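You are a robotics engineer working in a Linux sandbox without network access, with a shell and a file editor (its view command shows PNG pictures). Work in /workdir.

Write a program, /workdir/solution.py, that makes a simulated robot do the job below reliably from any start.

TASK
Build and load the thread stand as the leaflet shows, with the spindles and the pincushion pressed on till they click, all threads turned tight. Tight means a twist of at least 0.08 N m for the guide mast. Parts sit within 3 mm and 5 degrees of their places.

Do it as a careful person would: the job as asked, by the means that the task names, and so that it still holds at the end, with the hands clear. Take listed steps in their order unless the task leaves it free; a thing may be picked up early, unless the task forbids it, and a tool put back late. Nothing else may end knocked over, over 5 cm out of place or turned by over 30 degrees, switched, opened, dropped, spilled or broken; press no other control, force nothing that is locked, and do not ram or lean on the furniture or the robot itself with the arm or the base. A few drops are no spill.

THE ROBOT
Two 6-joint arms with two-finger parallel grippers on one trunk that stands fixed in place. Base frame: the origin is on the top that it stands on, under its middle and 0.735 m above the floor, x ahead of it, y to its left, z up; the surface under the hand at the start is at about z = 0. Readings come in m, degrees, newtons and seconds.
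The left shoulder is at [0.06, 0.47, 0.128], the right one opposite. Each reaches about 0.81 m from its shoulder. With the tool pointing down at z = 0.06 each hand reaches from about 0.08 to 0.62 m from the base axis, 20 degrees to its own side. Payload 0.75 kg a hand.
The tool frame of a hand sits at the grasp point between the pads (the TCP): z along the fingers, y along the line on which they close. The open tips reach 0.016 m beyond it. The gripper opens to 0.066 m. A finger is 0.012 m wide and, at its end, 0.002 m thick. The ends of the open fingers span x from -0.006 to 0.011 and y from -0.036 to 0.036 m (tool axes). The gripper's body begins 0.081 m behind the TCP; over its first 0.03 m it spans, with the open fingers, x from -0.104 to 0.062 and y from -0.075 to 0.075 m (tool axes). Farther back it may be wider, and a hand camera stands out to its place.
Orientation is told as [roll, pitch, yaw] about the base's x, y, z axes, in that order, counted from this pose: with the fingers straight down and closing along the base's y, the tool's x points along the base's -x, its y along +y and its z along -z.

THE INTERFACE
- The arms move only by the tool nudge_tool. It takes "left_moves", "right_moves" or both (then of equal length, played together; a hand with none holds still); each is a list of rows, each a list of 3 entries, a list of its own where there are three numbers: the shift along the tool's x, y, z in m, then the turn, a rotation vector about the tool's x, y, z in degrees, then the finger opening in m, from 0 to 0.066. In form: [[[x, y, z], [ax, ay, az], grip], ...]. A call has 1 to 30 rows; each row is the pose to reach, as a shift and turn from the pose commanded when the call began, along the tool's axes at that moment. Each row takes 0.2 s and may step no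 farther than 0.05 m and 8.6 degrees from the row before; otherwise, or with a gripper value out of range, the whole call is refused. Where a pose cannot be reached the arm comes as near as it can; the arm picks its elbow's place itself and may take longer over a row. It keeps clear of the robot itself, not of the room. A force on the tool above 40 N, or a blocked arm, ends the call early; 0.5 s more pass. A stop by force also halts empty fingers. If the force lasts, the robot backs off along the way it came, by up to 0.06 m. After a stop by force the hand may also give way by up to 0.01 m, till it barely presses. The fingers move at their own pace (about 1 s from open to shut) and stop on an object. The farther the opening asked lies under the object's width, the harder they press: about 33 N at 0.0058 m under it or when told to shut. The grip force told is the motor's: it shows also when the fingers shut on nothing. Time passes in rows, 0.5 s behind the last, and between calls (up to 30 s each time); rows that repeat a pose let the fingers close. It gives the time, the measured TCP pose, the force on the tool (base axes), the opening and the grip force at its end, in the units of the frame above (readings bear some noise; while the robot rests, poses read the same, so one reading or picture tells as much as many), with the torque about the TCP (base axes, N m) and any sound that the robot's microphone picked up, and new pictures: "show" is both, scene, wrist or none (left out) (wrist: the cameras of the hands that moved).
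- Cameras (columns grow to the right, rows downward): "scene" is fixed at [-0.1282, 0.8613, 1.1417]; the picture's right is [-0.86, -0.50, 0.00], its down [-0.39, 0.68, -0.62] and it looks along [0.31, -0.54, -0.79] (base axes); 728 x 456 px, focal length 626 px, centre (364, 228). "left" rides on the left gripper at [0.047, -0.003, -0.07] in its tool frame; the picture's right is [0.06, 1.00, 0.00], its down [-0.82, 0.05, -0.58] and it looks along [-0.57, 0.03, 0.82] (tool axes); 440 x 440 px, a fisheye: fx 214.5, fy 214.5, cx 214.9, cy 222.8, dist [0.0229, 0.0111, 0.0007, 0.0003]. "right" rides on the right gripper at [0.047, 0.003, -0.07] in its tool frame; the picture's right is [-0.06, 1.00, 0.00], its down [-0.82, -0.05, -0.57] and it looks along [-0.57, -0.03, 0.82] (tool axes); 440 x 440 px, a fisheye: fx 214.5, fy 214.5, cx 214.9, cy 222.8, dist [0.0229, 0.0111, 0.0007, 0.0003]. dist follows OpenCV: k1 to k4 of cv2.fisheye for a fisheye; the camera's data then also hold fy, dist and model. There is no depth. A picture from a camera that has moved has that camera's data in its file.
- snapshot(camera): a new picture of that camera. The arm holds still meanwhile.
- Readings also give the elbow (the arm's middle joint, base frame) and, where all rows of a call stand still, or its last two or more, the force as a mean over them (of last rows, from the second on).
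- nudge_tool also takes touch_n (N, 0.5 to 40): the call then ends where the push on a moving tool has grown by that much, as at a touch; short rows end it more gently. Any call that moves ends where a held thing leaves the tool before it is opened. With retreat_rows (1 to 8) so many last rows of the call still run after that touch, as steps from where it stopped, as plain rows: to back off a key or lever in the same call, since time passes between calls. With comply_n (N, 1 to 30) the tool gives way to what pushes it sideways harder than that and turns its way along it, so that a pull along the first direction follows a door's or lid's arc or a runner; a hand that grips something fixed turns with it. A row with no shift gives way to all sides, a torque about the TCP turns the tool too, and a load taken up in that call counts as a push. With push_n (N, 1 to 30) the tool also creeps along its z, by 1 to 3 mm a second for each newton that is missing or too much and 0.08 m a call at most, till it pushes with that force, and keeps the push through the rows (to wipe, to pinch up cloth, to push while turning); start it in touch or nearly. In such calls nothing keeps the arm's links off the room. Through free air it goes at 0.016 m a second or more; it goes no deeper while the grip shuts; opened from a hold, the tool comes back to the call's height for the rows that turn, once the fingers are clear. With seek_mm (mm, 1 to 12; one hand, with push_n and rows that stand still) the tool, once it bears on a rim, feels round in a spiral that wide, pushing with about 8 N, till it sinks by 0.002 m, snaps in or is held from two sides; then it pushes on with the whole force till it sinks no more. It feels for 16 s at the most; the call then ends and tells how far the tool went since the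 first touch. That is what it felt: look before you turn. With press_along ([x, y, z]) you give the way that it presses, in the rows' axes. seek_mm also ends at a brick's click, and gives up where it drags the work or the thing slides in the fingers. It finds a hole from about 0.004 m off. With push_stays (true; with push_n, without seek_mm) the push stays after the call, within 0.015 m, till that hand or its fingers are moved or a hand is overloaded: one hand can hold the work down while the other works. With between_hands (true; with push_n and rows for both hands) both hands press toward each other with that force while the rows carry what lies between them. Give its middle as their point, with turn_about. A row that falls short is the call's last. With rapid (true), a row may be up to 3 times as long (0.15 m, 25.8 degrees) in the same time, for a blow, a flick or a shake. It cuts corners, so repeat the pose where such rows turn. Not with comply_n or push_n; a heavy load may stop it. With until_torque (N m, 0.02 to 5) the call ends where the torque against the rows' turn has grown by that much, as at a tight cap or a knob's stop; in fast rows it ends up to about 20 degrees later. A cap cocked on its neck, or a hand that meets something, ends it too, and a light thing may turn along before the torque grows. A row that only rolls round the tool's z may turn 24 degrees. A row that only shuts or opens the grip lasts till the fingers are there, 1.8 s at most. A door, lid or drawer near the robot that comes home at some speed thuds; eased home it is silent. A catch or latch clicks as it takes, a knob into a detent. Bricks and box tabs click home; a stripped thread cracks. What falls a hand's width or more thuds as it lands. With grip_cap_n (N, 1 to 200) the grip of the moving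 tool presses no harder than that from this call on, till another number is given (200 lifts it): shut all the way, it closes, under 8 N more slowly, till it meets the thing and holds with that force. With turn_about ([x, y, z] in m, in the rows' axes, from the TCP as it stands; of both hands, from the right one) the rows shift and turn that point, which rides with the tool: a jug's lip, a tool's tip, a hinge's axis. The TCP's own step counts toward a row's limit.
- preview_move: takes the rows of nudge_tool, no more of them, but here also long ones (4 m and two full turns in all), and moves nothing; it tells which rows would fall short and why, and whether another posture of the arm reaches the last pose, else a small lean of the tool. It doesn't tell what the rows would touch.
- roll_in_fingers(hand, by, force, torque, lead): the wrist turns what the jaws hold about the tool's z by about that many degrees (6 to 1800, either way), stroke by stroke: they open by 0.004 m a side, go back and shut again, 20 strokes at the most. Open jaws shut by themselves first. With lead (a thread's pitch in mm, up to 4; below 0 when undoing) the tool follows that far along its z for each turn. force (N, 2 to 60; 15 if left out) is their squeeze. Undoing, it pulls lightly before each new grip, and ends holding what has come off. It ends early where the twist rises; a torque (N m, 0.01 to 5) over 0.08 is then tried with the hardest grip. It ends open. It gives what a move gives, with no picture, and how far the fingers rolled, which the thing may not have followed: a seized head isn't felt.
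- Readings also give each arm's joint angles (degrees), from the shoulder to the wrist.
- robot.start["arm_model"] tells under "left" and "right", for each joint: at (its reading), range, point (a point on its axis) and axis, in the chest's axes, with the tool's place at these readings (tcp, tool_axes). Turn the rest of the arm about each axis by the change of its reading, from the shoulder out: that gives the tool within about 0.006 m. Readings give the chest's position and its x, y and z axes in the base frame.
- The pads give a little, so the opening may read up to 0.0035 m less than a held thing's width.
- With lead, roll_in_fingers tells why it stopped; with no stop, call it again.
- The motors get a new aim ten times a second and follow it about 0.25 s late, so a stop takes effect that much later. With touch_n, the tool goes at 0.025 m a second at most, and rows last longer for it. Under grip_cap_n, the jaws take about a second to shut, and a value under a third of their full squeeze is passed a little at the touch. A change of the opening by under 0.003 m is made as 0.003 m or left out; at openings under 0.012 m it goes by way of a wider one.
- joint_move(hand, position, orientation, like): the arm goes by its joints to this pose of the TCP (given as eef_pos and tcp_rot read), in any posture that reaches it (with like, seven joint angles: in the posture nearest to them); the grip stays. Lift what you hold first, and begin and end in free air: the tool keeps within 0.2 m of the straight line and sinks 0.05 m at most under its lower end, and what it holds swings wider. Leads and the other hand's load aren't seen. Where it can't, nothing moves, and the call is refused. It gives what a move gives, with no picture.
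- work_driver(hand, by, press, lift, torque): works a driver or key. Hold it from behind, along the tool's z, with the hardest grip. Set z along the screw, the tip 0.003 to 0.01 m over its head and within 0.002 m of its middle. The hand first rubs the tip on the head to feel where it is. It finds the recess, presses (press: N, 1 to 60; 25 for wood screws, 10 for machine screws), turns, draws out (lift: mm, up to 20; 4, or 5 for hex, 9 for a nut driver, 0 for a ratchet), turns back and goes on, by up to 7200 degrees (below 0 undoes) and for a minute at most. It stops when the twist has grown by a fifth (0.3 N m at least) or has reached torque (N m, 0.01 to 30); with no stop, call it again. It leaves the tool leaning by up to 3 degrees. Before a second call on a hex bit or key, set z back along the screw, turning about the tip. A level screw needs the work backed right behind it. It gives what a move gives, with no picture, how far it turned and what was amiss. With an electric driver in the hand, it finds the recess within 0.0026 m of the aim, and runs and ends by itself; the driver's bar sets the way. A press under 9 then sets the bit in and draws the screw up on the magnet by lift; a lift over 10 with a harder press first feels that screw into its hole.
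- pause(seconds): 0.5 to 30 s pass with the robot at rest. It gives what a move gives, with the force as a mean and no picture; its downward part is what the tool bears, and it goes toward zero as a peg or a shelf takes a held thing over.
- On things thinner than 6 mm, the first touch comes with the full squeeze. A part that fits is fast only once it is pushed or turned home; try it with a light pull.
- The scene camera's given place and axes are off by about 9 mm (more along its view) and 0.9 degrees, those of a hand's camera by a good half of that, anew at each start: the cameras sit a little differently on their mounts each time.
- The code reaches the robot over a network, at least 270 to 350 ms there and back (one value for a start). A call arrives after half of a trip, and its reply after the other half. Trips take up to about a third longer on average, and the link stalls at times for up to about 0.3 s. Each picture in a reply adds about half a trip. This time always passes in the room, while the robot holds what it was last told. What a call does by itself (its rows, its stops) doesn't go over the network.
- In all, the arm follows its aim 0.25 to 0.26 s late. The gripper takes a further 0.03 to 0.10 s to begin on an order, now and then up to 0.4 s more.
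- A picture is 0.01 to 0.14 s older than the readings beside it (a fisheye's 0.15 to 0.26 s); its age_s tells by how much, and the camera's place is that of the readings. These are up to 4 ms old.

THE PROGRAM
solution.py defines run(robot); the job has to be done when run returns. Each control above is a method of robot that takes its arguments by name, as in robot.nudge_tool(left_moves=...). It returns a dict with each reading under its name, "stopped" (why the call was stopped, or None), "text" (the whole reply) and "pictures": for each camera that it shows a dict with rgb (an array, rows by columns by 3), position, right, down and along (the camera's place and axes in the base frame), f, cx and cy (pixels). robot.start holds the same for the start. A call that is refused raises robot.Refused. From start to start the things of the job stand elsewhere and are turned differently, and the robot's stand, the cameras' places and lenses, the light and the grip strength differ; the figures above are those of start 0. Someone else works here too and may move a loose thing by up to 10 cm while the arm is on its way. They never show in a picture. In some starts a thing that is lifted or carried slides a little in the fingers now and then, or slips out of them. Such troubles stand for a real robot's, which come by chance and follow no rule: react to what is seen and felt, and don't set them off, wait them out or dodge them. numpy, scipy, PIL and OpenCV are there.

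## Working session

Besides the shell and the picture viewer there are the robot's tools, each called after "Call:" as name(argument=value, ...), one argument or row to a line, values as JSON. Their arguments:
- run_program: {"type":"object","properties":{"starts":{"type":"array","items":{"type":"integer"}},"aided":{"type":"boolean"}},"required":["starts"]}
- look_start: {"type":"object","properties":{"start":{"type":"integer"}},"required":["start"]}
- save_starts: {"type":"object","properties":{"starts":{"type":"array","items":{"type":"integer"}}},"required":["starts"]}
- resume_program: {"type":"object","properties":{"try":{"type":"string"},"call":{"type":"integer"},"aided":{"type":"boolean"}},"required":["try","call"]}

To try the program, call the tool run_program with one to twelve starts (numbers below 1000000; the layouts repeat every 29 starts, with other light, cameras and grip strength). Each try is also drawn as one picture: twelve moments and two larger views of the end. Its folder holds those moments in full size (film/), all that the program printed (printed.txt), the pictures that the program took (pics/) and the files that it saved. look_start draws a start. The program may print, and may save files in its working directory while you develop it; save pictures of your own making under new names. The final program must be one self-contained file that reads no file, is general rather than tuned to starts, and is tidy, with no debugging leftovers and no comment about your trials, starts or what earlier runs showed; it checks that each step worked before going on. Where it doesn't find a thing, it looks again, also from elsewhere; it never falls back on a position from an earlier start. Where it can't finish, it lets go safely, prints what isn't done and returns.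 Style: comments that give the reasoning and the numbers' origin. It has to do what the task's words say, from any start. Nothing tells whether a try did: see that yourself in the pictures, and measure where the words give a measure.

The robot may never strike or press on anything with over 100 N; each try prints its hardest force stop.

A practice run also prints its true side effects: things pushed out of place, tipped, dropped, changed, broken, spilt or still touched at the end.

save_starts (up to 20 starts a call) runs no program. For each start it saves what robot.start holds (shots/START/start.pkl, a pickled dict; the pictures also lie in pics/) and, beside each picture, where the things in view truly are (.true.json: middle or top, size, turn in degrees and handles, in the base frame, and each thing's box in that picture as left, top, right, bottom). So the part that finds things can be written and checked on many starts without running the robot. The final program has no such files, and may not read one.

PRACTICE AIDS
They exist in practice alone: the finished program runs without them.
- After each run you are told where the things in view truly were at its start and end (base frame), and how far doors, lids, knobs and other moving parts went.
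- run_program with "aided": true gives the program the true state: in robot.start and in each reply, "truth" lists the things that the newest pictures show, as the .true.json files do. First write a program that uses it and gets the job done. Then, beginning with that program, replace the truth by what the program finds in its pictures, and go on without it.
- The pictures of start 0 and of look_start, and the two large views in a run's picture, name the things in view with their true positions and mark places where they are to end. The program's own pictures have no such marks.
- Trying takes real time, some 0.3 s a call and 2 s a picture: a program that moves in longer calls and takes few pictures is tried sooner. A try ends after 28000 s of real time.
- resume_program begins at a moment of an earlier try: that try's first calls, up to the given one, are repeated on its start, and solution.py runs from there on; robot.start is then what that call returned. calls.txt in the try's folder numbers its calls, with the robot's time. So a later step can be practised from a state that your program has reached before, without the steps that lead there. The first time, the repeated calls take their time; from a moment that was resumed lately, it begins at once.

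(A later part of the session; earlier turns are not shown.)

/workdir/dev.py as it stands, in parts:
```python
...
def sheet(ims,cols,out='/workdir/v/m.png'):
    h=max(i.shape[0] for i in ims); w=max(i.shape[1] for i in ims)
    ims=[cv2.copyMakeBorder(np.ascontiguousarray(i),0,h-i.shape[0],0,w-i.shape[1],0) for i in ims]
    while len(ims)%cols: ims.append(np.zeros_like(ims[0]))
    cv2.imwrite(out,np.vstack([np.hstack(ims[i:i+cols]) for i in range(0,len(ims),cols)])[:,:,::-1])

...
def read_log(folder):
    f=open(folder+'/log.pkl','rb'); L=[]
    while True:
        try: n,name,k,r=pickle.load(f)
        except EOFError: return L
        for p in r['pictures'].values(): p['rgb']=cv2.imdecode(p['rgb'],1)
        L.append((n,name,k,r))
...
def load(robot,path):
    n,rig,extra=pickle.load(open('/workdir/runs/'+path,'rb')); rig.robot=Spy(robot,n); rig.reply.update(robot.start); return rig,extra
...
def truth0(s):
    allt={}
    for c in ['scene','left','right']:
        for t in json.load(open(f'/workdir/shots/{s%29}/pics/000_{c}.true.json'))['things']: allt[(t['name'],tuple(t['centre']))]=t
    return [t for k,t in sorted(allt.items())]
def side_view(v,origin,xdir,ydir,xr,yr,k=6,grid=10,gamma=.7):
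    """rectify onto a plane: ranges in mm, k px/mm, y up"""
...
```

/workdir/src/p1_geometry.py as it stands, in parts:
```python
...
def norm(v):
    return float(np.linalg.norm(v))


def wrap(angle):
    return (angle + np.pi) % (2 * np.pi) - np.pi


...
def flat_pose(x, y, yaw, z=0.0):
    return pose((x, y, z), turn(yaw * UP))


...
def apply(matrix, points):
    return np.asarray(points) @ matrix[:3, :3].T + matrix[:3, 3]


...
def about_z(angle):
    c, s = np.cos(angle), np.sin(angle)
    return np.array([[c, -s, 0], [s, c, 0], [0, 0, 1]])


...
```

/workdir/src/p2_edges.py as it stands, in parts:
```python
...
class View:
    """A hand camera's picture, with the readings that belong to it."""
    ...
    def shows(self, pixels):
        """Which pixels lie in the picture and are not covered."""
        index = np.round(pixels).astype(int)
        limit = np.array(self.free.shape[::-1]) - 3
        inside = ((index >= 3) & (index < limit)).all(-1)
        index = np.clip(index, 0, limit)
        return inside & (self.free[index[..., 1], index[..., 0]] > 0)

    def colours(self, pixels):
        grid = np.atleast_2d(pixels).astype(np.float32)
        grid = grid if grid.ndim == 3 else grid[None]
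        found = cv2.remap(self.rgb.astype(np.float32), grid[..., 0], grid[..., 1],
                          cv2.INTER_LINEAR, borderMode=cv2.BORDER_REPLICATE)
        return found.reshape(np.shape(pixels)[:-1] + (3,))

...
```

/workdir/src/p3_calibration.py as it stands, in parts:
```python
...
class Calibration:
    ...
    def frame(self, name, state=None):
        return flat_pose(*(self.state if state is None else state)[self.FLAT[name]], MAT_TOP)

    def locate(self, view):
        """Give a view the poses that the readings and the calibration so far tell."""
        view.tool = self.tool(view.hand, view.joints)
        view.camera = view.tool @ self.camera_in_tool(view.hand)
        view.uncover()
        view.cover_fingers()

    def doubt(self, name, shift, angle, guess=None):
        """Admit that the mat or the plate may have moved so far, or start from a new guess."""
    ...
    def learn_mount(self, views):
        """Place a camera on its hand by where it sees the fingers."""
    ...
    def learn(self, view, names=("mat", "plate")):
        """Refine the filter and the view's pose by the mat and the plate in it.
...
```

Call:
run_program(
  starts=[0,1,2,6,7,11,13,16,22,24,26,28],
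)

```text
start 0: the program ran to its end; ended at 72 s after 41 calls; force stops 0; side effects: none; picture: runs/020_start0/film.png
truly, at the start (base frame, m): thread stand base middle [0.399, -0.003, 0.024], turned -179.0 degrees; cone holder middle [0.347, 0.147, 0.024], turned -18.0 degrees; quilting thread cone middle [0.502, -0.246, 0.042], turned -2.0 degrees; large metal bobbin middle [0.36, -0.21, 0.015], turned 90.0 degrees; cone holder middle [0.375, 0.33, 0.024], turned 90.0 degrees; quilting thread cone middle [0.441, -0.126, 0.042], turned 126.0 degrees; large metal bobbin middle [0.32, -0.332, 0.015], turned 13.0 degrees; cone holder middle [0.317, 0.207, 0.024], turned 81.0 degrees; quilting thread cone middle [0.545, -0.391, 0.039], turned -48.0 degrees; large metal bobbin middle [0.369, -0.124, 0.015], turned 166.0 degrees; thread guide bar middle [0.304, 0.413, 0.014], turned -76.0 degrees; steel spindle middle [0.47, 0.375, 0.058], turned 90.0 degrees; steel spindle middle [0.47, 0.33, 0.058], turned 90.0 degrees; steel spindle middle [0.47, 0.285, 0.058], turned 90.0 degrees; guide mast middle [0.47, 0.42, 0.088], turned 90.0 degrees; guide mast middle [0.47, 0.24, 0.088], turned 90.0 degrees
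truly, at the end (base frame, m): thread stand base middle [0.399, -0.003, 0.024], turned -179.0 degrees; cone holder middle [0.347, 0.147, 0.024], turned -18.0 degrees; quilting thread cone middle [0.502, -0.246, 0.042], turned -2.0 degrees; large metal bobbin middle [0.36, -0.21, 0.015], turned 90.0 degrees; cone holder middle [0.375, 0.33, 0.024], turned 90.0 degrees; quilting thread cone middle [0.441, -0.126, 0.042], turned 126.0 degrees; large metal bobbin middle [0.32, -0.332, 0.015], turned 13.0 degrees; cone holder middle [0.317, 0.207, 0.024], turned 81.0 degrees; quilting thread cone middle [0.545, -0.391, 0.039], turned -48.0 degrees; large metal bobbin middle [0.369, -0.124, 0.015], turned 166.0 degrees; thread guide bar middle [0.304, 0.413, 0.014], turned -76.0 degrees; steel spindle middle [0.47, 0.375, 0.058], turned 90.0 degrees; steel spindle middle [0.47, 0.33, 0.058], turned 90.0 degrees; steel spindle middle [0.47, 0.285, 0.058], turned 90.0 degrees; guide mast middle [0.47, 0.42, 0.088], turned 90.0 degrees; guide mast middle [0.47, 0.24, 0.088], turned 90.0 degrees

start 1: the program ran to its end; ended at 71 s after 41 calls; force stops 0; side effects: none; picture: runs/020_start1/film.png
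truly, at the start (base frame, m): thread stand base middle [0.472, 0.054, 0.024], turned 84.0 degrees; cone holder middle [0.389, 0.351, 0.024], turned -32.0 degrees; quilting thread cone middle [0.523, -0.275, 0.042], turned -44.0 degrees; large metal bobbin middle [0.314, -0.218, 0.015], turned -43.0 degrees; cone holder middle [0.395, 0.454, 0.024], turned -85.0 degrees; quilting thread cone middle [0.502, -0.144, 0.042], turned -80.0 degrees; large metal bobbin middle [0.348, -0.292, 0.015], turned -85.0 degrees; cone holder middle [0.56, 0.402, 0.021], turned 169.0 degrees; quilting thread cone middle [0.383, -0.472, 0.033], turned -101.0 degrees; large metal bobbin middle [0.312, -0.16, 0.015], turned 162.0 degrees; thread guide bar middle [0.211, 0.151, 0.014], turned 81.0 degrees; steel spindle middle [0.47, 0.375, 0.058], turned 90.0 degrees; steel spindle middle [0.47, 0.33, 0.058], turned 90.0 degrees; steel spindle middle [0.47, 0.285, 0.058], turned 90.0 degrees; guide mast middle [0.47, 0.42, 0.088], turned 90.0 degrees; guide mast middle [0.47, 0.24, 0.088], turned 90.0 degrees
truly, at the end (base frame, m): thread stand base middle [0.472, 0.054, 0.024], turned 84.0 degrees; cone holder middle [0.389, 0.351, 0.024], turned -32.0 degrees; quilting thread cone middle [0.523, -0.275, 0.042], turned -44.0 degrees; large metal bobbin middle [0.314, -0.218, 0.015], turned -43.0 degrees; cone holder middle [0.395, 0.454, 0.024], turned -85.0 degrees; quilting thread cone middle [0.502, -0.144, 0.042], turned -80.0 degrees; large metal bobbin middle [0.348, -0.292, 0.015], turned -85.0 degrees; cone holder middle [0.56, 0.402, 0.021], turned 169.0 degrees; quilting thread cone middle [0.383, -0.472, 0.033], turned -101.0 degrees; large metal bobbin middle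 [0.312, -0.16, 0.015], turned 162.0 degrees; thread guide bar middle [0.211, 0.151, 0.014], turned 81.0 degrees; steel spindle middle [0.47, 0.375, 0.058], turned 90.0 degrees; steel spindle middle [0.47, 0.33, 0.058], turned 90.0 degrees; steel spindle middle [0.47, 0.285, 0.058], turned 90.0 degrees; guide mast middle [0.47, 0.42, 0.088], turned 90.0 degrees; guide mast middle [0.47, 0.24, 0.088], turned 90.0 degrees

start 2: the program ran to its end; ended at 70 s after 41 calls; force stops 0; side effects: none; picture: runs/020_start2/film.png
truly, at the start (base frame, m): thread stand base middle [0.381, 0.024, 0.024], turned 178.0 degrees; cone holder middle [0.386, 0.349, 0.024], turned -98.0 degrees; quilting thread cone middle [0.469, -0.494, 0.039], turned -16.0 degrees; large metal bobbin middle [0.325, -0.438, 0.015], turned -50.0 degrees; cone holder middle [0.564, 0.217, 0.02], turned 114.0 degrees; quilting thread cone middle [0.515, -0.21, 0.042], turned -145.0 degrees; large metal bobbin middle [0.317, -0.305, 0.015], turned -140.0 degrees; cone holder middle [0.561, 0.325, 0.021], turned -84.0 degrees; quilting thread cone middle [0.51, -0.392, 0.042], turned -32.0 degrees; large metal bobbin middle [0.365, -0.135, 0.015], turned 125.0 degrees; thread guide bar middle [0.25, 0.283, 0.014], turned -46.0 degrees; steel spindle middle [0.47, 0.275, 0.058], turned 90.0 degrees; steel spindle middle [0.47, 0.23, 0.058], turned 90.0 degrees; steel spindle middle [0.47, 0.185, 0.058], turned 90.0 degrees; guide mast middle [0.47, 0.32, 0.088], turned 90.0 degrees; guide mast middle [0.47, 0.14, 0.088], turned 90.0 degrees
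truly, at the end (base frame, m): thread stand base middle [0.381, 0.024, 0.024], turned 178.0 degrees; cone holder middle [0.386, 0.349, 0.024], turned -98.0 degrees; quilting thread cone middle [0.469, -0.494, 0.039], turned -16.0 degrees; large metal bobbin middle [0.325, -0.438, 0.015], turned -50.0 degrees; cone holder middle [0.564, 0.217, 0.02], turned 114.0 degrees; quilting thread cone middle [0.515, -0.21, 0.042], turned -145.0 degrees; large metal bobbin middle [0.317, -0.305, 0.015], turned -140.0 degrees; cone holder middle [0.561, 0.325, 0.021], turned -84.0 degrees; quilting thread cone middle [0.51, -0.392, 0.042], turned -32.0 degrees; large metal bobbin middle [0.365, -0.135, 0.015], turned 125.0 degrees; thread guide bar middle [0.25, 0.283, 0.014], turned -46.0 degrees; steel spindle middle [0.47, 0.275, 0.058], turned 90.0 degrees; steel spindle middle [0.47, 0.23, 0.058], turned 90.0 degrees; steel spindle middle [0.47, 0.185, 0.058], turned 90.0 degrees; guide mast middle [0.47, 0.32, 0.088], turned 90.0 degrees; guide mast middle [0.47, 0.14, 0.088], turned 90.0 degrees

start 6: the program ran to its end; ended at 73 s after 41 calls; force stops 0; side effects: none; picture: runs/020_start6/film.png
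truly, at the start (base frame, m): thread stand base middle [0.38, 0.014, 0.024], turned 93.0 degrees; cone holder middle [0.363, 0.489, 0.021], turned 88.0 degrees; quilting thread cone middle [0.436, -0.394, 0.039], turned 155.0 degrees; large metal bobbin middle [0.314, -0.306, 0.015], turned -49.0 degrees; cone holder middle [0.378, 0.397, 0.024], turned 71.0 degrees; quilting thread cone middle [0.51, -0.063, 0.042], turned 49.0 degrees; large metal bobbin middle [0.372, -0.349, 0.015], turned 119.0 degrees; cone holder middle [0.311, 0.371, 0.024], turned 93.0 degrees; quilting thread cone middle [0.575, -0.291, 0.037], turned 39.0 degrees; large metal bobbin middle [0.36, -0.15, 0.015], turned 90.0 degrees; thread guide bar middle [0.235, 0.194, 0.014], turned 110.0 degrees; steel spindle middle [0.47, 0.375, 0.058], turned 90.0 degrees; steel spindle middle [0.47, 0.33, 0.058], turned 90.0 degrees; steel spindle middle [0.47, 0.285, 0.058], turned 90.0 degrees; guide mast middle [0.47, 0.42, 0.088], turned 90.0 degrees; guide mast middle [0.47, 0.24, 0.088], turned 90.0 degrees
truly, at the end (base frame, m): thread stand base middle [0.38, 0.014, 0.024], turned 93.0 degrees; cone holder middle [0.363, 0.489, 0.021], turned 88.0 degrees; quilting thread cone middle [0.436, -0.394, 0.039], turned 155.0 degrees; large metal bobbin middle [0.314, -0.306, 0.015], turned -49.0 degrees; cone holder middle [0.378, 0.397, 0.024], turned 71.0 degrees; quilting thread cone middle [0.51, -0.063, 0.042], turned 49.0 degrees; large metal bobbin middle [0.372, -0.349, 0.015], turned 119.0 degrees; cone holder middle [0.311, 0.371, 0.024], turned 93.0 degrees; quilting thread cone middle [0.575, -0.291, 0.037], turned 39.0 degrees; large metal bobbin middle [0.36, -0.15, 0.015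], turned 90.0 degrees; thread guide bar middle [0.235, 0.194, 0.014], turned 110.0 degrees; steel spindle middle [0.47, 0.375, 0.058], turned 90.0 degrees; steel spindle middle [0.47, 0.33, 0.058], turned 90.0 degrees; steel spindle middle [0.47, 0.285, 0.058], turned 90.0 degrees; guide mast middle [0.47, 0.42, 0.088], turned 90.0 degrees; guide mast middle [0.47, 0.24, 0.088], turned 90.0 degrees

start 7: the program ran to its end; ended at 70 s after 41 calls; force stops 0; side effects: none; picture: runs/020_start7/film.png
truly, at the start (base frame, m): thread stand base middle [0.383, -0.002, 0.024], turned -90.0 degrees; cone holder middle [0.398, 0.271, 0.024], turned -176.0 degrees; quilting thread cone middle [0.54, -0.392, 0.042], turned 128.0 degrees; large metal bobbin middle [0.314, -0.18, 0.015], turned -162.0 degrees; cone holder middle [0.358, 0.17, 0.024], turned -12.0 degrees; quilting thread cone middle [0.517, -0.168, 0.042], turned 48.0 degrees; large metal bobbin middle [0.337, -0.35, 0.015], turned -178.0 degrees; cone holder middle [0.541, 0.319, 0.024], turned -88.0 degrees; quilting thread cone middle [0.399, -0.45, 0.038], turned 78.0 degrees; large metal bobbin middle [0.35, -0.307, 0.015], turned 47.0 degrees; thread guide bar middle [0.226, 0.26, 0.014], turned 118.0 degrees; steel spindle middle [0.474, 0.323, 0.058], turned 90.0 degrees; steel spindle middle [0.474, 0.278, 0.058], turned 90.0 degrees; steel spindle middle [0.474, 0.233, 0.058], turned 90.0 degrees; guide mast middle [0.474, 0.368, 0.088], turned 90.0 degrees; guide mast middle [0.474, 0.188, 0.088], turned 90.0 degrees
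truly, at the end (base frame, m): thread stand base middle [0.383, -0.002, 0.024], turned -90.0 degrees; cone holder middle [0.398, 0.271, 0.024], turned -176.0 degrees; quilting thread cone middle [0.54, -0.392, 0.042], turned 128.0 degrees; large metal bobbin middle [0.314, -0.18, 0.015], turned -162.0 degrees; cone holder middle [0.358, 0.17, 0.024], turned -12.0 degrees; quilting thread cone middle [0.517, -0.168, 0.042], turned 48.0 degrees; large metal bobbin middle [0.337, -0.35, 0.015], turned -178.0 degrees; cone holder middle [0.541, 0.319, 0.024], turned -88.0 degrees; quilting thread cone middle [0.399, -0.45, 0.038], turned 78.0 degrees; large metal bobbin middle [0.35, -0.307, 0.015], turned 47.0 degrees; thread guide bar middle [0.226, 0.26, 0.014], turned 118.0 degrees; steel spindle middle [0.474, 0.323, 0.058], turned 90.0 degrees; steel spindle middle [0.474, 0.278, 0.058], turned 90.0 degrees; steel spindle middle [0.474, 0.233, 0.058], turned 90.0 degrees; guide mast middle [0.474, 0.368, 0.088], turned 90.0 degrees; guide mast middle [0.474, 0.188, 0.088], turned 90.0 degrees

start 11: the program ran to its end; ended at 70 s after 41 calls; force stops 0; side effects: none; picture: runs/020_start11/film.png
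truly, at the start (base frame, m): thread stand base middle [0.412, 0.059, 0.024], turned -94.0 degrees; cone holder middle [0.329, 0.255, 0.024], turned 116.0 degrees; quilting thread cone middle [0.421, -0.2, 0.042], turned -50.0 degrees; large metal bobbin middle [0.356, -0.201, 0.015], turned 90.0 degrees; cone holder middle [0.338, 0.392, 0.024], turned 9.0 degrees; quilting thread cone middle [0.5, -0.148, 0.042], turned 3.0 degrees; large metal bobbin middle [0.366, -0.362, 0.015], turned -56.0 degrees; cone holder middle [0.536, 0.296, 0.024], turned -106.0 degrees; quilting thread cone middle [0.544, -0.268, 0.042], turned -23.0 degrees; large metal bobbin middle [0.357, -0.141, 0.015], turned 90.0 degrees; thread guide bar middle [0.188, 0.274, 0.01], turned -99.0 degrees; steel spindle middle [0.471, 0.383, 0.058], turned 90.0 degrees; steel spindle middle [0.47, 0.338, 0.058], turned 90.0 degrees; steel spindle middle [0.47, 0.293, 0.058], turned 90.0 degrees; guide mast middle [0.471, 0.428, 0.088], turned 90.0 degrees; guide mast middle [0.47, 0.248, 0.088], turned 90.0 degrees
truly, at the end (base frame, m): thread stand base middle [0.412, 0.059, 0.024], turned -94.0 degrees; cone holder middle [0.329, 0.255, 0.024], turned 116.0 degrees; quilting thread cone middle [0.421, -0.2, 0.042], turned -50.0 degrees; large metal bobbin middle [0.356, -0.201, 0.015], turned 90.0 degrees; cone holder middle [0.338, 0.392, 0.024], turned 9.0 degrees; quilting thread cone middle [0.5, -0.148, 0.042], turned 3.0 degrees; large metal bobbin middle [0.366, -0.362, 0.015], turned -56.0 degrees; cone holder middle [0.536, 0.296, 0.024], turned -106.0 degrees; quilting thread cone middle [0.544, -0.268, 0.042], turned -23.0 degrees; large metal bobbin middle [0.357, -0.141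, 0.015], turned 90.0 degrees; thread guide bar middle [0.188, 0.274, 0.01], turned -99.0 degrees; steel spindle middle [0.471, 0.383, 0.058], turned 90.0 degrees; steel spindle middle [0.47, 0.338, 0.058], turned 90.0 degrees; steel spindle middle [0.47, 0.293, 0.058], turned 90.0 degrees; guide mast middle [0.471, 0.428, 0.088], turned 90.0 degrees; guide mast middle [0.47, 0.248, 0.088], turned 90.0 degrees

start 13: the program ran to its end; ended at 66 s after 41 calls; force stops 0; side effects: none; picture: runs/020_start13/film.png
truly, at the start (base frame, m): thread stand base middle [0.378, 0.065, 0.024], turned -90.0 degrees; cone holder middle [0.34, 0.505, 0.021], turned 117.0 degrees; quilting thread cone middle [0.397, -0.328, 0.042], turned -121.0 degrees; large metal bobbin middle [0.339, -0.191, 0.015], turned 4.0 degrees; cone holder middle [0.557, 0.464, 0.021], turned 151.0 degrees; quilting thread cone middle [0.494, 0.023, 0.042], turned 73.0 degrees; large metal bobbin middle [0.36, -0.255, 0.015], turned 90.0 degrees; cone holder middle [0.344, 0.277, 0.024], turned 125.0 degrees; quilting thread cone middle [0.549, -0.336, 0.042], turned -115.0 degrees; large metal bobbin middle [0.316, -0.292, 0.015], turned -153.0 degrees; thread guide bar middle [0.249, 0.288, 0.014], turned -75.0 degrees; steel spindle middle [0.466, 0.39, 0.058], turned 90.0 degrees; steel spindle middle [0.466, 0.345, 0.058], turned 90.0 degrees; steel spindle middle [0.467, 0.3, 0.058], turned 90.0 degrees; guide mast middle [0.466, 0.435, 0.088], turned 90.0 degrees; guide mast middle [0.467, 0.255, 0.088], turned 90.0 degrees
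truly, at the end (base frame, m): thread stand base middle [0.378, 0.065, 0.024], turned -90.0 degrees; cone holder middle [0.34, 0.505, 0.021], turned 117.0 degrees; quilting thread cone middle [0.397, -0.328, 0.042], turned -121.0 degrees; large metal bobbin middle [0.339, -0.191, 0.015], turned 4.0 degrees; cone holder middle [0.557, 0.464, 0.021], turned 151.0 degrees; quilting thread cone middle [0.494, 0.023, 0.042], turned 73.0 degrees; large metal bobbin middle [0.36, -0.255, 0.015], turned 90.0 degrees; cone holder middle [0.344, 0.277, 0.024], turned 125.0 degrees; quilting thread cone middle [0.549, -0.336, 0.042], turned -115.0 degrees; large metal bobbin middle [0.316, -0.292, 0.015], turned -153.0 degrees; thread guide bar middle [0.249, 0.288, 0.014], turned -75.0 degrees; steel spindle middle [0.466, 0.39, 0.058], turned 90.0 degrees; steel spindle middle [0.466, 0.345, 0.058], turned 90.0 degrees; steel spindle middle [0.467, 0.3, 0.058], turned 90.0 degrees; guide mast middle [0.466, 0.435, 0.088], turned 90.0 degrees; guide mast middle [0.467, 0.255, 0.088], turned 90.0 degrees

start 16: the program ran to its end; ended at 72 s after 41 calls; force stops 0; side effects: none; picture: runs/020_start16/film.png
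truly, at the start (base frame, m): thread stand base middle [0.427, -0.01, 0.024], turned 2.0 degrees; cone holder middle [0.394, 0.4, 0.024], turned -30.0 degrees; quilting thread cone middle [0.56, -0.372, 0.039], turned 146.0 degrees; large metal bobbin middle [0.373, -0.385, 0.012], turned -5.0 degrees; cone holder middle [0.393, 0.467, 0.024], turned -34.0 degrees; quilting thread cone middle [0.531, -0.154, 0.042], turned -13.0 degrees; large metal bobbin middle [0.326, -0.339, 0.015], turned -85.0 degrees; cone holder middle [0.384, 0.32, 0.024], turned -89.0 degrees; quilting thread cone middle [0.541, -0.261, 0.042], turned 134.0 degrees; large metal bobbin middle [0.354, -0.18, 0.015], turned 161.0 degrees; thread guide bar middle [0.239, 0.373, 0.014], turned 32.0 degrees; steel spindle middle [0.47, 0.375, 0.058], turned 90.0 degrees; steel spindle middle [0.47, 0.33, 0.058], turned 90.0 degrees; steel spindle middle [0.47, 0.285, 0.058], turned 90.0 degrees; guide mast middle [0.47, 0.42, 0.088], turned 90.0 degrees; guide mast middle [0.47, 0.24, 0.088], turned 90.0 degrees
truly, at the end (base frame, m): thread stand base middle [0.427, -0.01, 0.024], turned 2.0 degrees; cone holder middle [0.394, 0.4, 0.024], turned -30.0 degrees; quilting thread cone middle [0.56, -0.372, 0.039], turned 146.0 degrees; large metal bobbin middle [0.373, -0.385, 0.012], turned -5.0 degrees; cone holder middle [0.393, 0.467, 0.024], turned -34.0 degrees; quilting thread cone middle [0.531, -0.154, 0.042], turned -13.0 degrees; large metal bobbin middle [0.326, -0.339, 0.015], turned -85.0 degrees; cone holder middle [0.384, 0.32, 0.024], turned -89.0 degrees; quilting thread cone middle [0.541, -0.261, 0.042], turned 134.0 degrees; large metal bobbin middle [0.354, -0.18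, 0.015], turned 161.0 degrees; thread guide bar middle [0.239, 0.373, 0.014], turned 32.0 degrees; steel spindle middle [0.47, 0.375, 0.058], turned 90.0 degrees; steel spindle middle [0.47, 0.33, 0.058], turned 90.0 degrees; steel spindle middle [0.47, 0.285, 0.058], turned 90.0 degrees; guide mast middle [0.47, 0.42, 0.088], turned 90.0 degrees; guide mast middle [0.47, 0.24, 0.088], turned 90.0 degrees

start 22: the program ran to its end; ended at 70 s after 41 calls; force stops 0; side effects: none; picture: runs/020_start22/film.png
truly, at the start (base frame, m): thread stand base middle [0.38, 0.05, 0.024], turned -90.0 degrees; cone holder middle [0.681, 0.396, 0.015], turned 67.0 degrees; quilting thread cone middle [0.503, -0.46, 0.033], turned -12.0 degrees; large metal bobbin middle [0.359, -0.366, 0.015], turned 89.0 degrees; cone holder middle [0.561, 0.373, 0.021], turned 47.0 degrees; quilting thread cone middle [0.518, 0.003, 0.042], turned -139.0 degrees; large metal bobbin middle [0.32, -0.201, 0.015], turned -107.0 degrees; cone holder middle [0.398, 0.453, 0.024], turned 170.0 degrees; quilting thread cone middle [0.42, -0.212, 0.042], turned -21.0 degrees; large metal bobbin middle [0.37, -0.135, 0.015], turned -88.0 degrees; thread guide bar middle [0.265, 0.439, 0.014], turned 102.0 degrees; steel spindle middle [0.47, 0.375, 0.058], turned 90.0 degrees; steel spindle middle [0.47, 0.33, 0.058], turned 90.0 degrees; steel spindle middle [0.47, 0.285, 0.058], turned 90.0 degrees; guide mast middle [0.47, 0.42, 0.088], turned 90.0 degrees; guide mast middle [0.47, 0.24, 0.088], turned 90.0 degrees
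truly, at the end (base frame, m): thread stand base middle [0.38, 0.05, 0.024], turned -90.0 degrees; cone holder middle [0.681, 0.396, 0.015], turned 67.0 degrees; quilting thread cone middle [0.503, -0.46, 0.033], turned -12.0 degrees; large metal bobbin middle [0.359, -0.366, 0.015], turned 89.0 degrees; cone holder middle [0.561, 0.373, 0.021], turned 47.0 degrees; quilting thread cone middle [0.518, 0.003, 0.042], turned -139.0 degrees; large metal bobbin middle [0.32, -0.201, 0.015], turned -107.0 degrees; cone holder middle [0.398, 0.453, 0.024], turned 170.0 degrees; quilting thread cone middle [0.42, -0.212, 0.042], turned -21.0 degrees; large metal bobbin middle [0.37, -0.135, 0.015], turned -88.0 degrees; thread guide bar middle [0.265, 0.439, 0.014], turned 102.0 degrees; steel spindle middle [0.47, 0.375, 0.058], turned 90.0 degrees; steel spindle middle [0.47, 0.33, 0.058], turned 90.0 degrees; steel spindle middle [0.47, 0.285, 0.058], turned 90.0 degrees; guide mast middle [0.47, 0.42, 0.088], turned 90.0 degrees; guide mast middle [0.47, 0.24, 0.088], turned 90.0 degrees

start 24: the program ran to its end; ended at 69 s after 41 calls; force stops 0; side effects: none; picture: runs/020_start24/film.png
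truly, at the start (base frame, m): thread stand base middle [0.38, 0.04, 0.024], turned -90.0 degrees; cone holder middle [0.391, 0.455, 0.024], turned -153.0 degrees; quilting thread cone middle [0.539, -0.346, 0.042], turned 46.0 degrees; large metal bobbin middle [0.347, -0.302, 0.015], turned -154.0 degrees; cone holder middle [0.554, 0.499, 0.015], turned -33.0 degrees; quilting thread cone middle [0.513, -0.038, 0.042], turned 137.0 degrees; large metal bobbin middle [0.348, -0.368, 0.015], turned 128.0 degrees; cone holder middle [0.559, 0.399, 0.021], turned 33.0 degrees; quilting thread cone middle [0.422, -0.182, 0.042], turned -93.0 degrees; large metal bobbin middle [0.35, -0.141, 0.015], turned -88.0 degrees; thread guide bar middle [0.234, 0.273, 0.014], turned -104.0 degrees; steel spindle middle [0.468, 0.366, 0.058], turned 90.0 degrees; steel spindle middle [0.469, 0.321, 0.058], turned 90.0 degrees; steel spindle middle [0.469, 0.276, 0.058], turned 90.0 degrees; guide mast middle [0.468, 0.411, 0.088], turned 90.0 degrees; guide mast middle [0.469, 0.231, 0.088], turned 90.0 degrees
truly, at the end (base frame, m): thread stand base middle [0.38, 0.04, 0.024], turned -90.0 degrees; cone holder middle [0.391, 0.455, 0.024], turned -153.0 degrees; quilting thread cone middle [0.539, -0.346, 0.042], turned 46.0 degrees; large metal bobbin middle [0.347, -0.302, 0.015], turned -154.0 degrees; cone holder middle [0.554, 0.499, 0.015], turned -33.0 degrees; quilting thread cone middle [0.513, -0.038, 0.042], turned 137.0 degrees; large metal bobbin middle [0.348, -0.368, 0.015], turned 128.0 degrees; cone holder middle [0.559, 0.399, 0.021], turned 33.0 degrees; quilting thread cone middle [0.422, -0.182, 0.042], turned -93.0 degrees; large metal bobbin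 middle [0.35, -0.141, 0.015], turned -88.0 degrees; thread guide bar middle [0.234, 0.273, 0.014], turned -104.0 degrees; steel spindle middle [0.468, 0.366, 0.058], turned 90.0 degrees; steel spindle middle [0.469, 0.321, 0.058], turned 90.0 degrees; steel spindle middle [0.469, 0.276, 0.058], turned 90.0 degrees; guide mast middle [0.468, 0.411, 0.088], turned 90.0 degrees; guide mast middle [0.469, 0.231, 0.088], turned 90.0 degrees

start 26: the program ran to its end; ended at 71 s after 41 calls; force stops 0; side effects: none; picture: runs/020_start26/film.png
truly, at the start (base frame, m): thread stand base middle [0.418, 0.084, 0.024], turned 17.0 degrees; cone holder middle [0.386, 0.461, 0.024], turned -88.0 degrees; quilting thread cone middle [0.566, -0.343, 0.039], turned -51.0 degrees; large metal bobbin middle [0.374, -0.261, 0.015], turned 24.0 degrees; cone holder middle [0.384, 0.358, 0.024], turned -167.0 degrees; quilting thread cone middle [0.408, -0.091, 0.042], turned 90.0 degrees; large metal bobbin middle [0.326, -0.361, 0.015], turned 62.0 degrees; cone holder middle [0.447, 0.495, 0.02], turned -121.0 degrees; quilting thread cone middle [0.501, -0.252, 0.042], turned -51.0 degrees; large metal bobbin middle [0.352, -0.192, 0.015], turned -94.0 degrees; thread guide bar middle [0.187, 0.175, 0.009], turned -96.0 degrees; steel spindle middle [0.47, 0.375, 0.058], turned 90.0 degrees; steel spindle middle [0.47, 0.33, 0.058], turned 90.0 degrees; steel spindle middle [0.47, 0.285, 0.058], turned 90.0 degrees; guide mast middle [0.47, 0.42, 0.088], turned 90.0 degrees; guide mast middle [0.47, 0.24, 0.088], turned 90.0 degrees
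truly, at the end (base frame, m): thread stand base middle [0.418, 0.084, 0.024], turned 17.0 degrees; cone holder middle [0.386, 0.461, 0.024], turned -88.0 degrees; quilting thread cone middle [0.566, -0.343, 0.039], turned -51.0 degrees; large metal bobbin middle [0.374, -0.261, 0.015], turned 24.0 degrees; cone holder middle [0.384, 0.358, 0.024], turned -167.0 degrees; quilting thread cone middle [0.408, -0.091, 0.042], turned 90.0 degrees; large metal bobbin middle [0.326, -0.361, 0.015], turned 62.0 degrees; cone holder middle [0.447, 0.495, 0.02], turned -121.0 degrees; quilting thread cone middle [0.501, -0.252, 0.042], turned -51.0 degrees; large metal bobbin middle [0.352, -0.192, 0.015], turned -94.0 degrees; thread guide bar middle [0.187, 0.175, 0.009], turned -96.0 degrees; steel spindle middle [0.47, 0.375, 0.058], turned 90.0 degrees; steel spindle middle [0.47, 0.33, 0.058], turned 90.0 degrees; steel spindle middle [0.47, 0.285, 0.058], turned 90.0 degrees; guide mast middle [0.47, 0.42, 0.088], turned 90.0 degrees; guide mast middle [0.47, 0.24, 0.088], turned 90.0 degrees

start 28: the program ran to its end; ended at 68 s after 41 calls; force stops 0; side effects: none; picture: runs/020_start28/film.png
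truly, at the start (base frame, m): thread stand base middle [0.378, 0.04, 0.024], turned -89.0 degrees; cone holder middle [0.384, 0.425, 0.024], turned -140.0 degrees; quilting thread cone middle [0.537, -0.387, 0.042], turned -13.0 degrees; large metal bobbin middle [0.344, -0.133, 0.015], turned -17.0 degrees; cone holder middle [0.347, 0.362, 0.024], turned 176.0 degrees; quilting thread cone middle [0.522, -0.106, 0.042], turned -100.0 degrees; large metal bobbin middle [0.381, -0.218, 0.015], turned -52.0 degrees; cone holder middle [0.538, 0.337, 0.024], turned -169.0 degrees; quilting thread cone middle [0.549, -0.282, 0.042], turned 10.0 degrees; large metal bobbin middle [0.326, -0.326, 0.015], turned -68.0 degrees; thread guide bar middle [0.232, 0.387, 0.014], turned 56.0 degrees; steel spindle middle [0.464, 0.366, 0.058], turned 91.0 degrees; steel spindle middle [0.464, 0.321, 0.058], turned 91.0 degrees; steel spindle middle [0.465, 0.276, 0.058], turned 91.0 degrees; guide mast middle [0.463, 0.411, 0.088], turned 91.0 degrees; guide mast middle [0.466, 0.231, 0.088], turned 91.0 degrees
truly, at the end (base frame, m): thread stand base middle [0.378, 0.04, 0.024], turned -89.0 degrees; cone holder middle [0.384, 0.425, 0.024], turned -140.0 degrees; quilting thread cone middle [0.537, -0.387, 0.042], turned -13.0 degrees; large metal bobbin middle [0.344, -0.133, 0.015], turned -17.0 degrees; cone holder middle [0.347, 0.362, 0.024], turned 176.0 degrees; quilting thread cone middle [0.522, -0.106, 0.042], turned -100.0 degrees; large metal bobbin middle [0.381, -0.218, 0.015], turned -52.0 degrees; cone holder middle [0.538, 0.337, 0.024], turned -169.0 degrees; quilting thread cone middle [0.549, -0.282, 0.042], turned 10.0 degrees; large metal bobbin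 middle [0.326, -0.326, 0.015], turned -68.0 degrees; thread guide bar middle [0.232, 0.387, 0.014], turned 56.0 degrees; steel spindle middle [0.464, 0.321, 0.058], turned 91.0 degrees; steel spindle middle [0.465, 0.276, 0.058], turned 91.0 degrees; guide mast middle [0.466, 0.231, 0.088], turned 91.0 degrees; red pincushion middle [0.269, -0.065, 0.023], turned -56.0 degrees; drilled parts block middle [0.464, 0.321, 0.02], turned -89.0 degrees
```

```bash
cd /workdir
cat >> dev.py <<'E'
def survey_log(s,run='020'):
    L=read_log(f'/workdir/runs/{run}_start{s}'); cal=Calibration(L[0][3]); V=[]; rep=dict(L[0][3])
    for n,name,k,r in L[1:]:
        rep.update(r)
        if name=='snapshot' and k['camera']!='scene': h=k['camera']; v=View(h,r['pictures'][h],rep[h+'_width'],cal.mount[h]); cal.locate(v); V.append(v)
    return cal,V
SURVEYS=(0,1,2,6,7,11,13,16,22,24,26,28)
E
python3 - <<'E'
import sys; sys.path.insert(0,'/workdir')
from dev import *
cal,V=survey_log(22)
sheet([cv2.resize(np.ascontiguousarray(v.rgb[::-1,::-1]),None,fx=.75,fy=.75,interpolation=cv2.INTER_AREA) for v in V[2:9]+V[11:16]],4)
E
```

```text
(no output)
```

View /workdir/v/m.png

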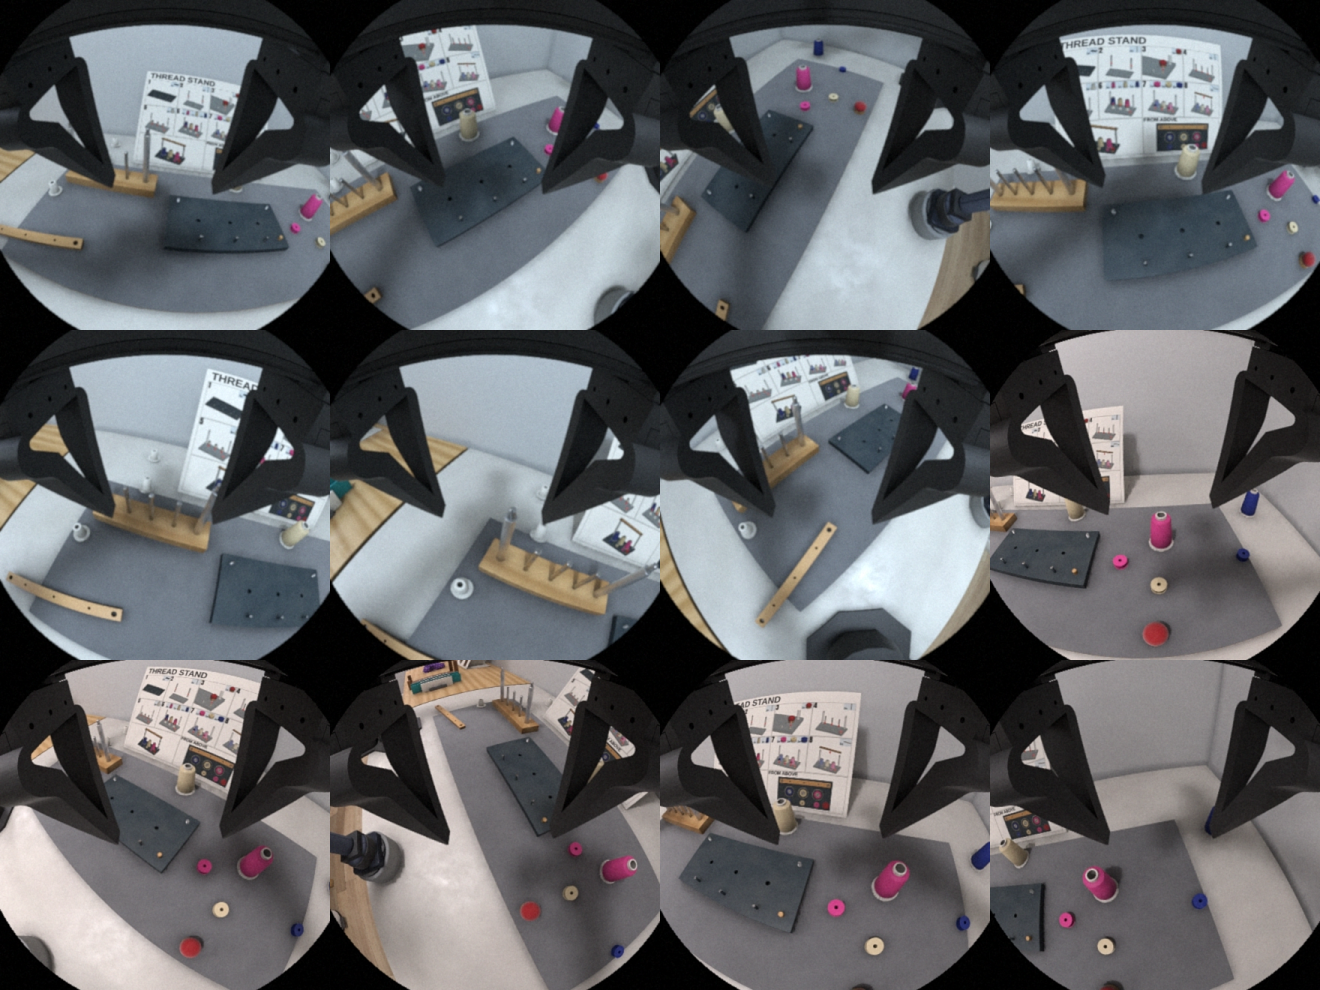

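```bash
cd /workdir && cat > src/p3b_finding.py <<'E'
# ----------------------------------------------------------------------------
# Finding things: the pictures are laid out on level planes over the table.
# ----------------------------------------------------------------------------
CELL = 0.0025
TABLE = np.stack(np.meshgrid(np.arange(0.05, 0.8, CELL), np.arange(-0.6, 0.6, CELL), indexing="ij"), -1)


def from_above(views, height, feature):
    """The mean of feature(view), a picture, over the views, as laid out on a level plane.
    A view counts the more, the nearer it is. Gives also the sum of the weights."""
    points = np.dstack([TABLE, np.full(TABLE.shape[:2], height)])
    total, weights = 0, 1e-3
    for view in views:
        pixels = view.pixels(points).astype(np.float32)
        weight = view.shows(pixels) * (0.3 / np.linalg.norm(points - view.camera[:3, 3], axis=-1)) ** 2
        total = total + weight * cv2.remap(np.float32(feature(view)), pixels, None, cv2.INTER_LINEAR)
        weights = weights + weight
    return total / weights, weights


def best_rectangle(image, half, rim, yaws):
    """x, y and yaw of the rectangle in which the image stands out most from a rim round it."""
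    size = int((norm(half) + 2 * rim) / CELL)
    grid = CELL * np.mgrid[-size:size + 1, -size:size + 1].transpose(1, 2, 0)
    found = []
    for yaw in yaws:
        beyond = (abs(grid @ about_z(yaw)[:2, :2]) - half).max(-1)
        inner, outer = (-rim < beyond) & (beyond < 0), (0 < beyond) & (beyond < rim)
        score = cv2.filter2D(image, -1, inner / inner.sum() - outer / outer.sum(),
                             borderType=cv2.BORDER_REPLICATE)
        found.append((score.max(), *TABLE.reshape(-1, 2)[score.argmax()], yaw))
    return max(found)[0], np.array(max(found)[1:])
E
cat > t21.py <<'E'
from dev import *
def logs(v): return np.log(cv2.GaussianBlur(np.float32(v.rgb),(0,0),.7)+6)
def tint(v): L=logs(v); c=(L[...,1]+L[...,2])/2-L[...,0]; return np.clip(c-np.median(c[v.free>0]),-.05,.25)
def dark(v): L=logs(v).mean(2); return np.clip(np.percentile(L[v.free>0],90)-L,0,.6)
out={}
for s in SURVEYS:
    t0=time.time(); cal,V=survey_log(s); ok=[cal.learn_mount(V[:3]),cal.learn_mount(V[9:12])]; V=V[2:9]+V[11:]
    for v in V: cal.locate(v)
    sc,m=best_rectangle(from_above(V,MAT_TOP,dark)[0],MAT_HALF,.05,DEG*np.arange(-99,-80,3)); cal.doubt('mat',.02,.03,m); R=[]
    for v in V: cal.locate(v); R.append(cal.learn(v))
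    for v in V: cal.locate(v)
    sp,p=best_rectangle(from_above(V,MAT_TOP+PLATE_TOP,tint)[0],PLATE_HALF,.02,DEG*np.arange(0,180,4))
    W=[]
    for y in(0,np.pi):
        q=apply(flat_pose(*p[:2],p[2]+y,MAT_TOP),PEG+.005*UP); im=from_above(V,q[2],lambda v:np.clip(logs(v)@[1,0,-1]-np.median(logs(v)@[1,0,-1]),0,1))[0]
        W.append(im[np.linalg.norm(TABLE-q[:2],axis=-1)<.012].max())
    p[2]+=np.pi*np.argmax(W); cal.doubt('plate',.006,.04,p); R2=[]
    for v in V: cal.locate(v); R2.append(cal.learn(v))
    b=[t for t in truth0(s) if t['name']=='thread stand base'][0]
    print(s,ok,'%.2f %.2f'%(sc,sp),np.array(W),'mat',m*[1e3,1e3,57.3],cal.state[34:37]*[1e3,1e3,57.3],'plate err',np.r_[(cal.state[37:39]-b['centre'][:2])/MM,wrap(cal.state[39]-b['yaw']*DEG)/DEG],'fails',sum(r['mat'][0]==0 for r in R),[i for i,r in enumerate(R2) if r['mat'][0]==0],'%.0fs'%(time.time()-t0))
    out[s]=(cal,V)
pickle.dump(out,open('surv.pkl','wb'))
E
python3 t21.py
```

```text
0 [np.True_, np.True_] 0.32 0.10 [0.   0.47] mat [375.    45.   -87.01] [380.58  48.13 -90.33] plate err [ 0.53 -1.7  -0.55] fails 0 [] 3s
1 [np.True_, np.True_] 0.29 0.10 [0.34 0.  ] mat [385.    60.   -93.01] [378.15  44.79 -90.6 ] plate err [-1.03 -5.79 -0.79] fails 0 [] 3s
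2 [np.True_, np.True_] 0.32 0.10 [0.   0.42] mat [380.   -62.5  -87.01] [380.95 -44.91 -89.53] plate err [0.68 4.5  0.69] fails 0 [] 3s
6 [np.True_, np.True_] 0.33 0.10 [0.47 0.01] mat [370.    37.5  -90.01] [380.68  51.82 -89.73] plate err [ 0.82  2.06 -0.03] fails 0 [] 3s
7 [np.True_, np.True_] 0.31 0.09 [0.01 0.46] mat [380.     5.   -93.01] [381.5   -3.82 -90.19] plate err [-1.31 -1.61 -0.2 ] fails 0 [] 3s
11 [np.True_, np.True_] 0.27 0.09 [0.   0.48] mat [372.5   45.   -90.01] [371.73  60.45 -90.23] plate err [-5.75  1.37 -0.02] fails 0 [] 3s
13 [np.True_, np.True_] 0.31 0.09 [0.   0.46] mat [380.    47.5  -90.01] [371.47  68.84 -88.9 ] plate err [-6.35  4.17  1.19] fails 0 [] 3s
16 [np.True_, np.True_] 0.28 0.10 [0.43 0.  ] mat [377.5   50.   -87.01] [377.12  46.53 -90.66] plate err [-3.07 -4.   -1.01] fails 1 [12] 3s
22 [np.True_, np.True_] 0.30 0.09 [0.   0.47] mat [382.5   57.5  -90.01] [381.77  41.54 -91.07] plate err [ 2.04 -8.42 -1.04] fails 0 [] 2s
24 [np.True_, np.True_] 0.32 0.09 [0.01 0.46] mat [385.    32.5  -90.01] [371.2   39.04 -89.98] plate err [-8.38 -1.09  0.02] fails 0 [] 2s
26 [np.True_, np.True_] 0.31 0.09 [0.43 0.  ] mat [387.5   40.   -90.01] [378.22  48.82 -90.07] plate err [-1.25 -1.16 -0.5 ] fails 0 [] 3s
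28 [np.True_, np.True_] 0.29 0.09 [0.01 0.43] mat [382.5   35.   -90.01] [373.4   38.23 -89.52] plate err [-4.37 -1.76 -0.49] fails 0 [] 2s
```

```bash
cd /workdir && cat > t22.py <<'E'
from dev import *
S=pickle.load(open('surv.pkl','rb'))
def matcol(cal,v):
    P=apply(cal.frame('mat'),np.c_[(np.random.default_rng(0).random((1500,2))*2-1)*MAT_HALF,np.zeros(1500)]); px=v.pixels(P); return np.median(v.colours(px[v.shows(px)]),0)
for s in SURVEYS[:6]:
    cal,V=S[s]; C=np.array([matcol(cal,v) for v in V]); U=np.log(C[:,[0,2]]/C[:,1:2])
    print(s,'L',U[:7].mean(0),U[:7].std(0),C[:7,1].astype(int),'R',U[7:].mean(0),U[7:].std(0),C[7:,1].astype(int))
ims=[]
for s,z in((22,.034),(26,.018),(24,.034)):
    cal,V=S[s]
    for v in V: v.white=matcol(cal,v)
    im=np.dstack([from_above(V,z,lambda v:v.rgb[...,c]/v.white[c])[0] for c in range(3)]); im=np.uint8(np.clip(im*100,0,255))[::-1,::-1]; ims.append(cv2.resize(im,None,fx=1.4,fy=1.4,interpolation=cv2.INTER_CUBIC))
cal,V=S[22]; M=cal.frame('mat'); far=apply(M,[0,MAT_HALF[1],-MAT_TOP]); print(far)
ims.append(side_view(V[3],far,M[:3,0],[np.sin(.45),0,np.cos(.45)],(-300,260),(-30,320),1.2,50))
sheet(ims,2)
E
python3 t22.py
```

```text
0 L [-0.05  0.02] [0.01 0.02] [120 100 128 108 108 113 125] R [-0.05  0.04] [0.01 0.02] [ 97  91 107 112 100 102 104]
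1 L [ 0.02 -0.08] [0.01 0.03] [101 108 113 108  96 113 116] R [-0.02 -0.05] [0.02 0.01] [ 97  97 110 105  89  97 100]
2 L [ 0.01 -0.03] [0.01 0.04] [103 120 135 112 103 109 134] R [-0.02 -0.01] [0.02 0.03] [121 105 109 120 110 119 119]
6 L [-0.09  0.04] [0.01 0.03] [88 81 91 75 91 90 87] R [-0.04  0.02] [0.01 0.01] [78 82 88 87 81 88 87]
7 L [-0.01 -0.06] [0.01 0.03] [76 82 97 76 85 91 83] R [-0.01  0.02] [0.01 0.02] [94 92 99 86 92 87 94]
11 L [ 0.05 -0.05] [0.01 0.03] [ 95  94 107  95  86  98  92] R [ 0.07 -0.03] [0.02 0.01] [102  95 101 103 104  97 102]
[0.55 0.04 0.  ]
```

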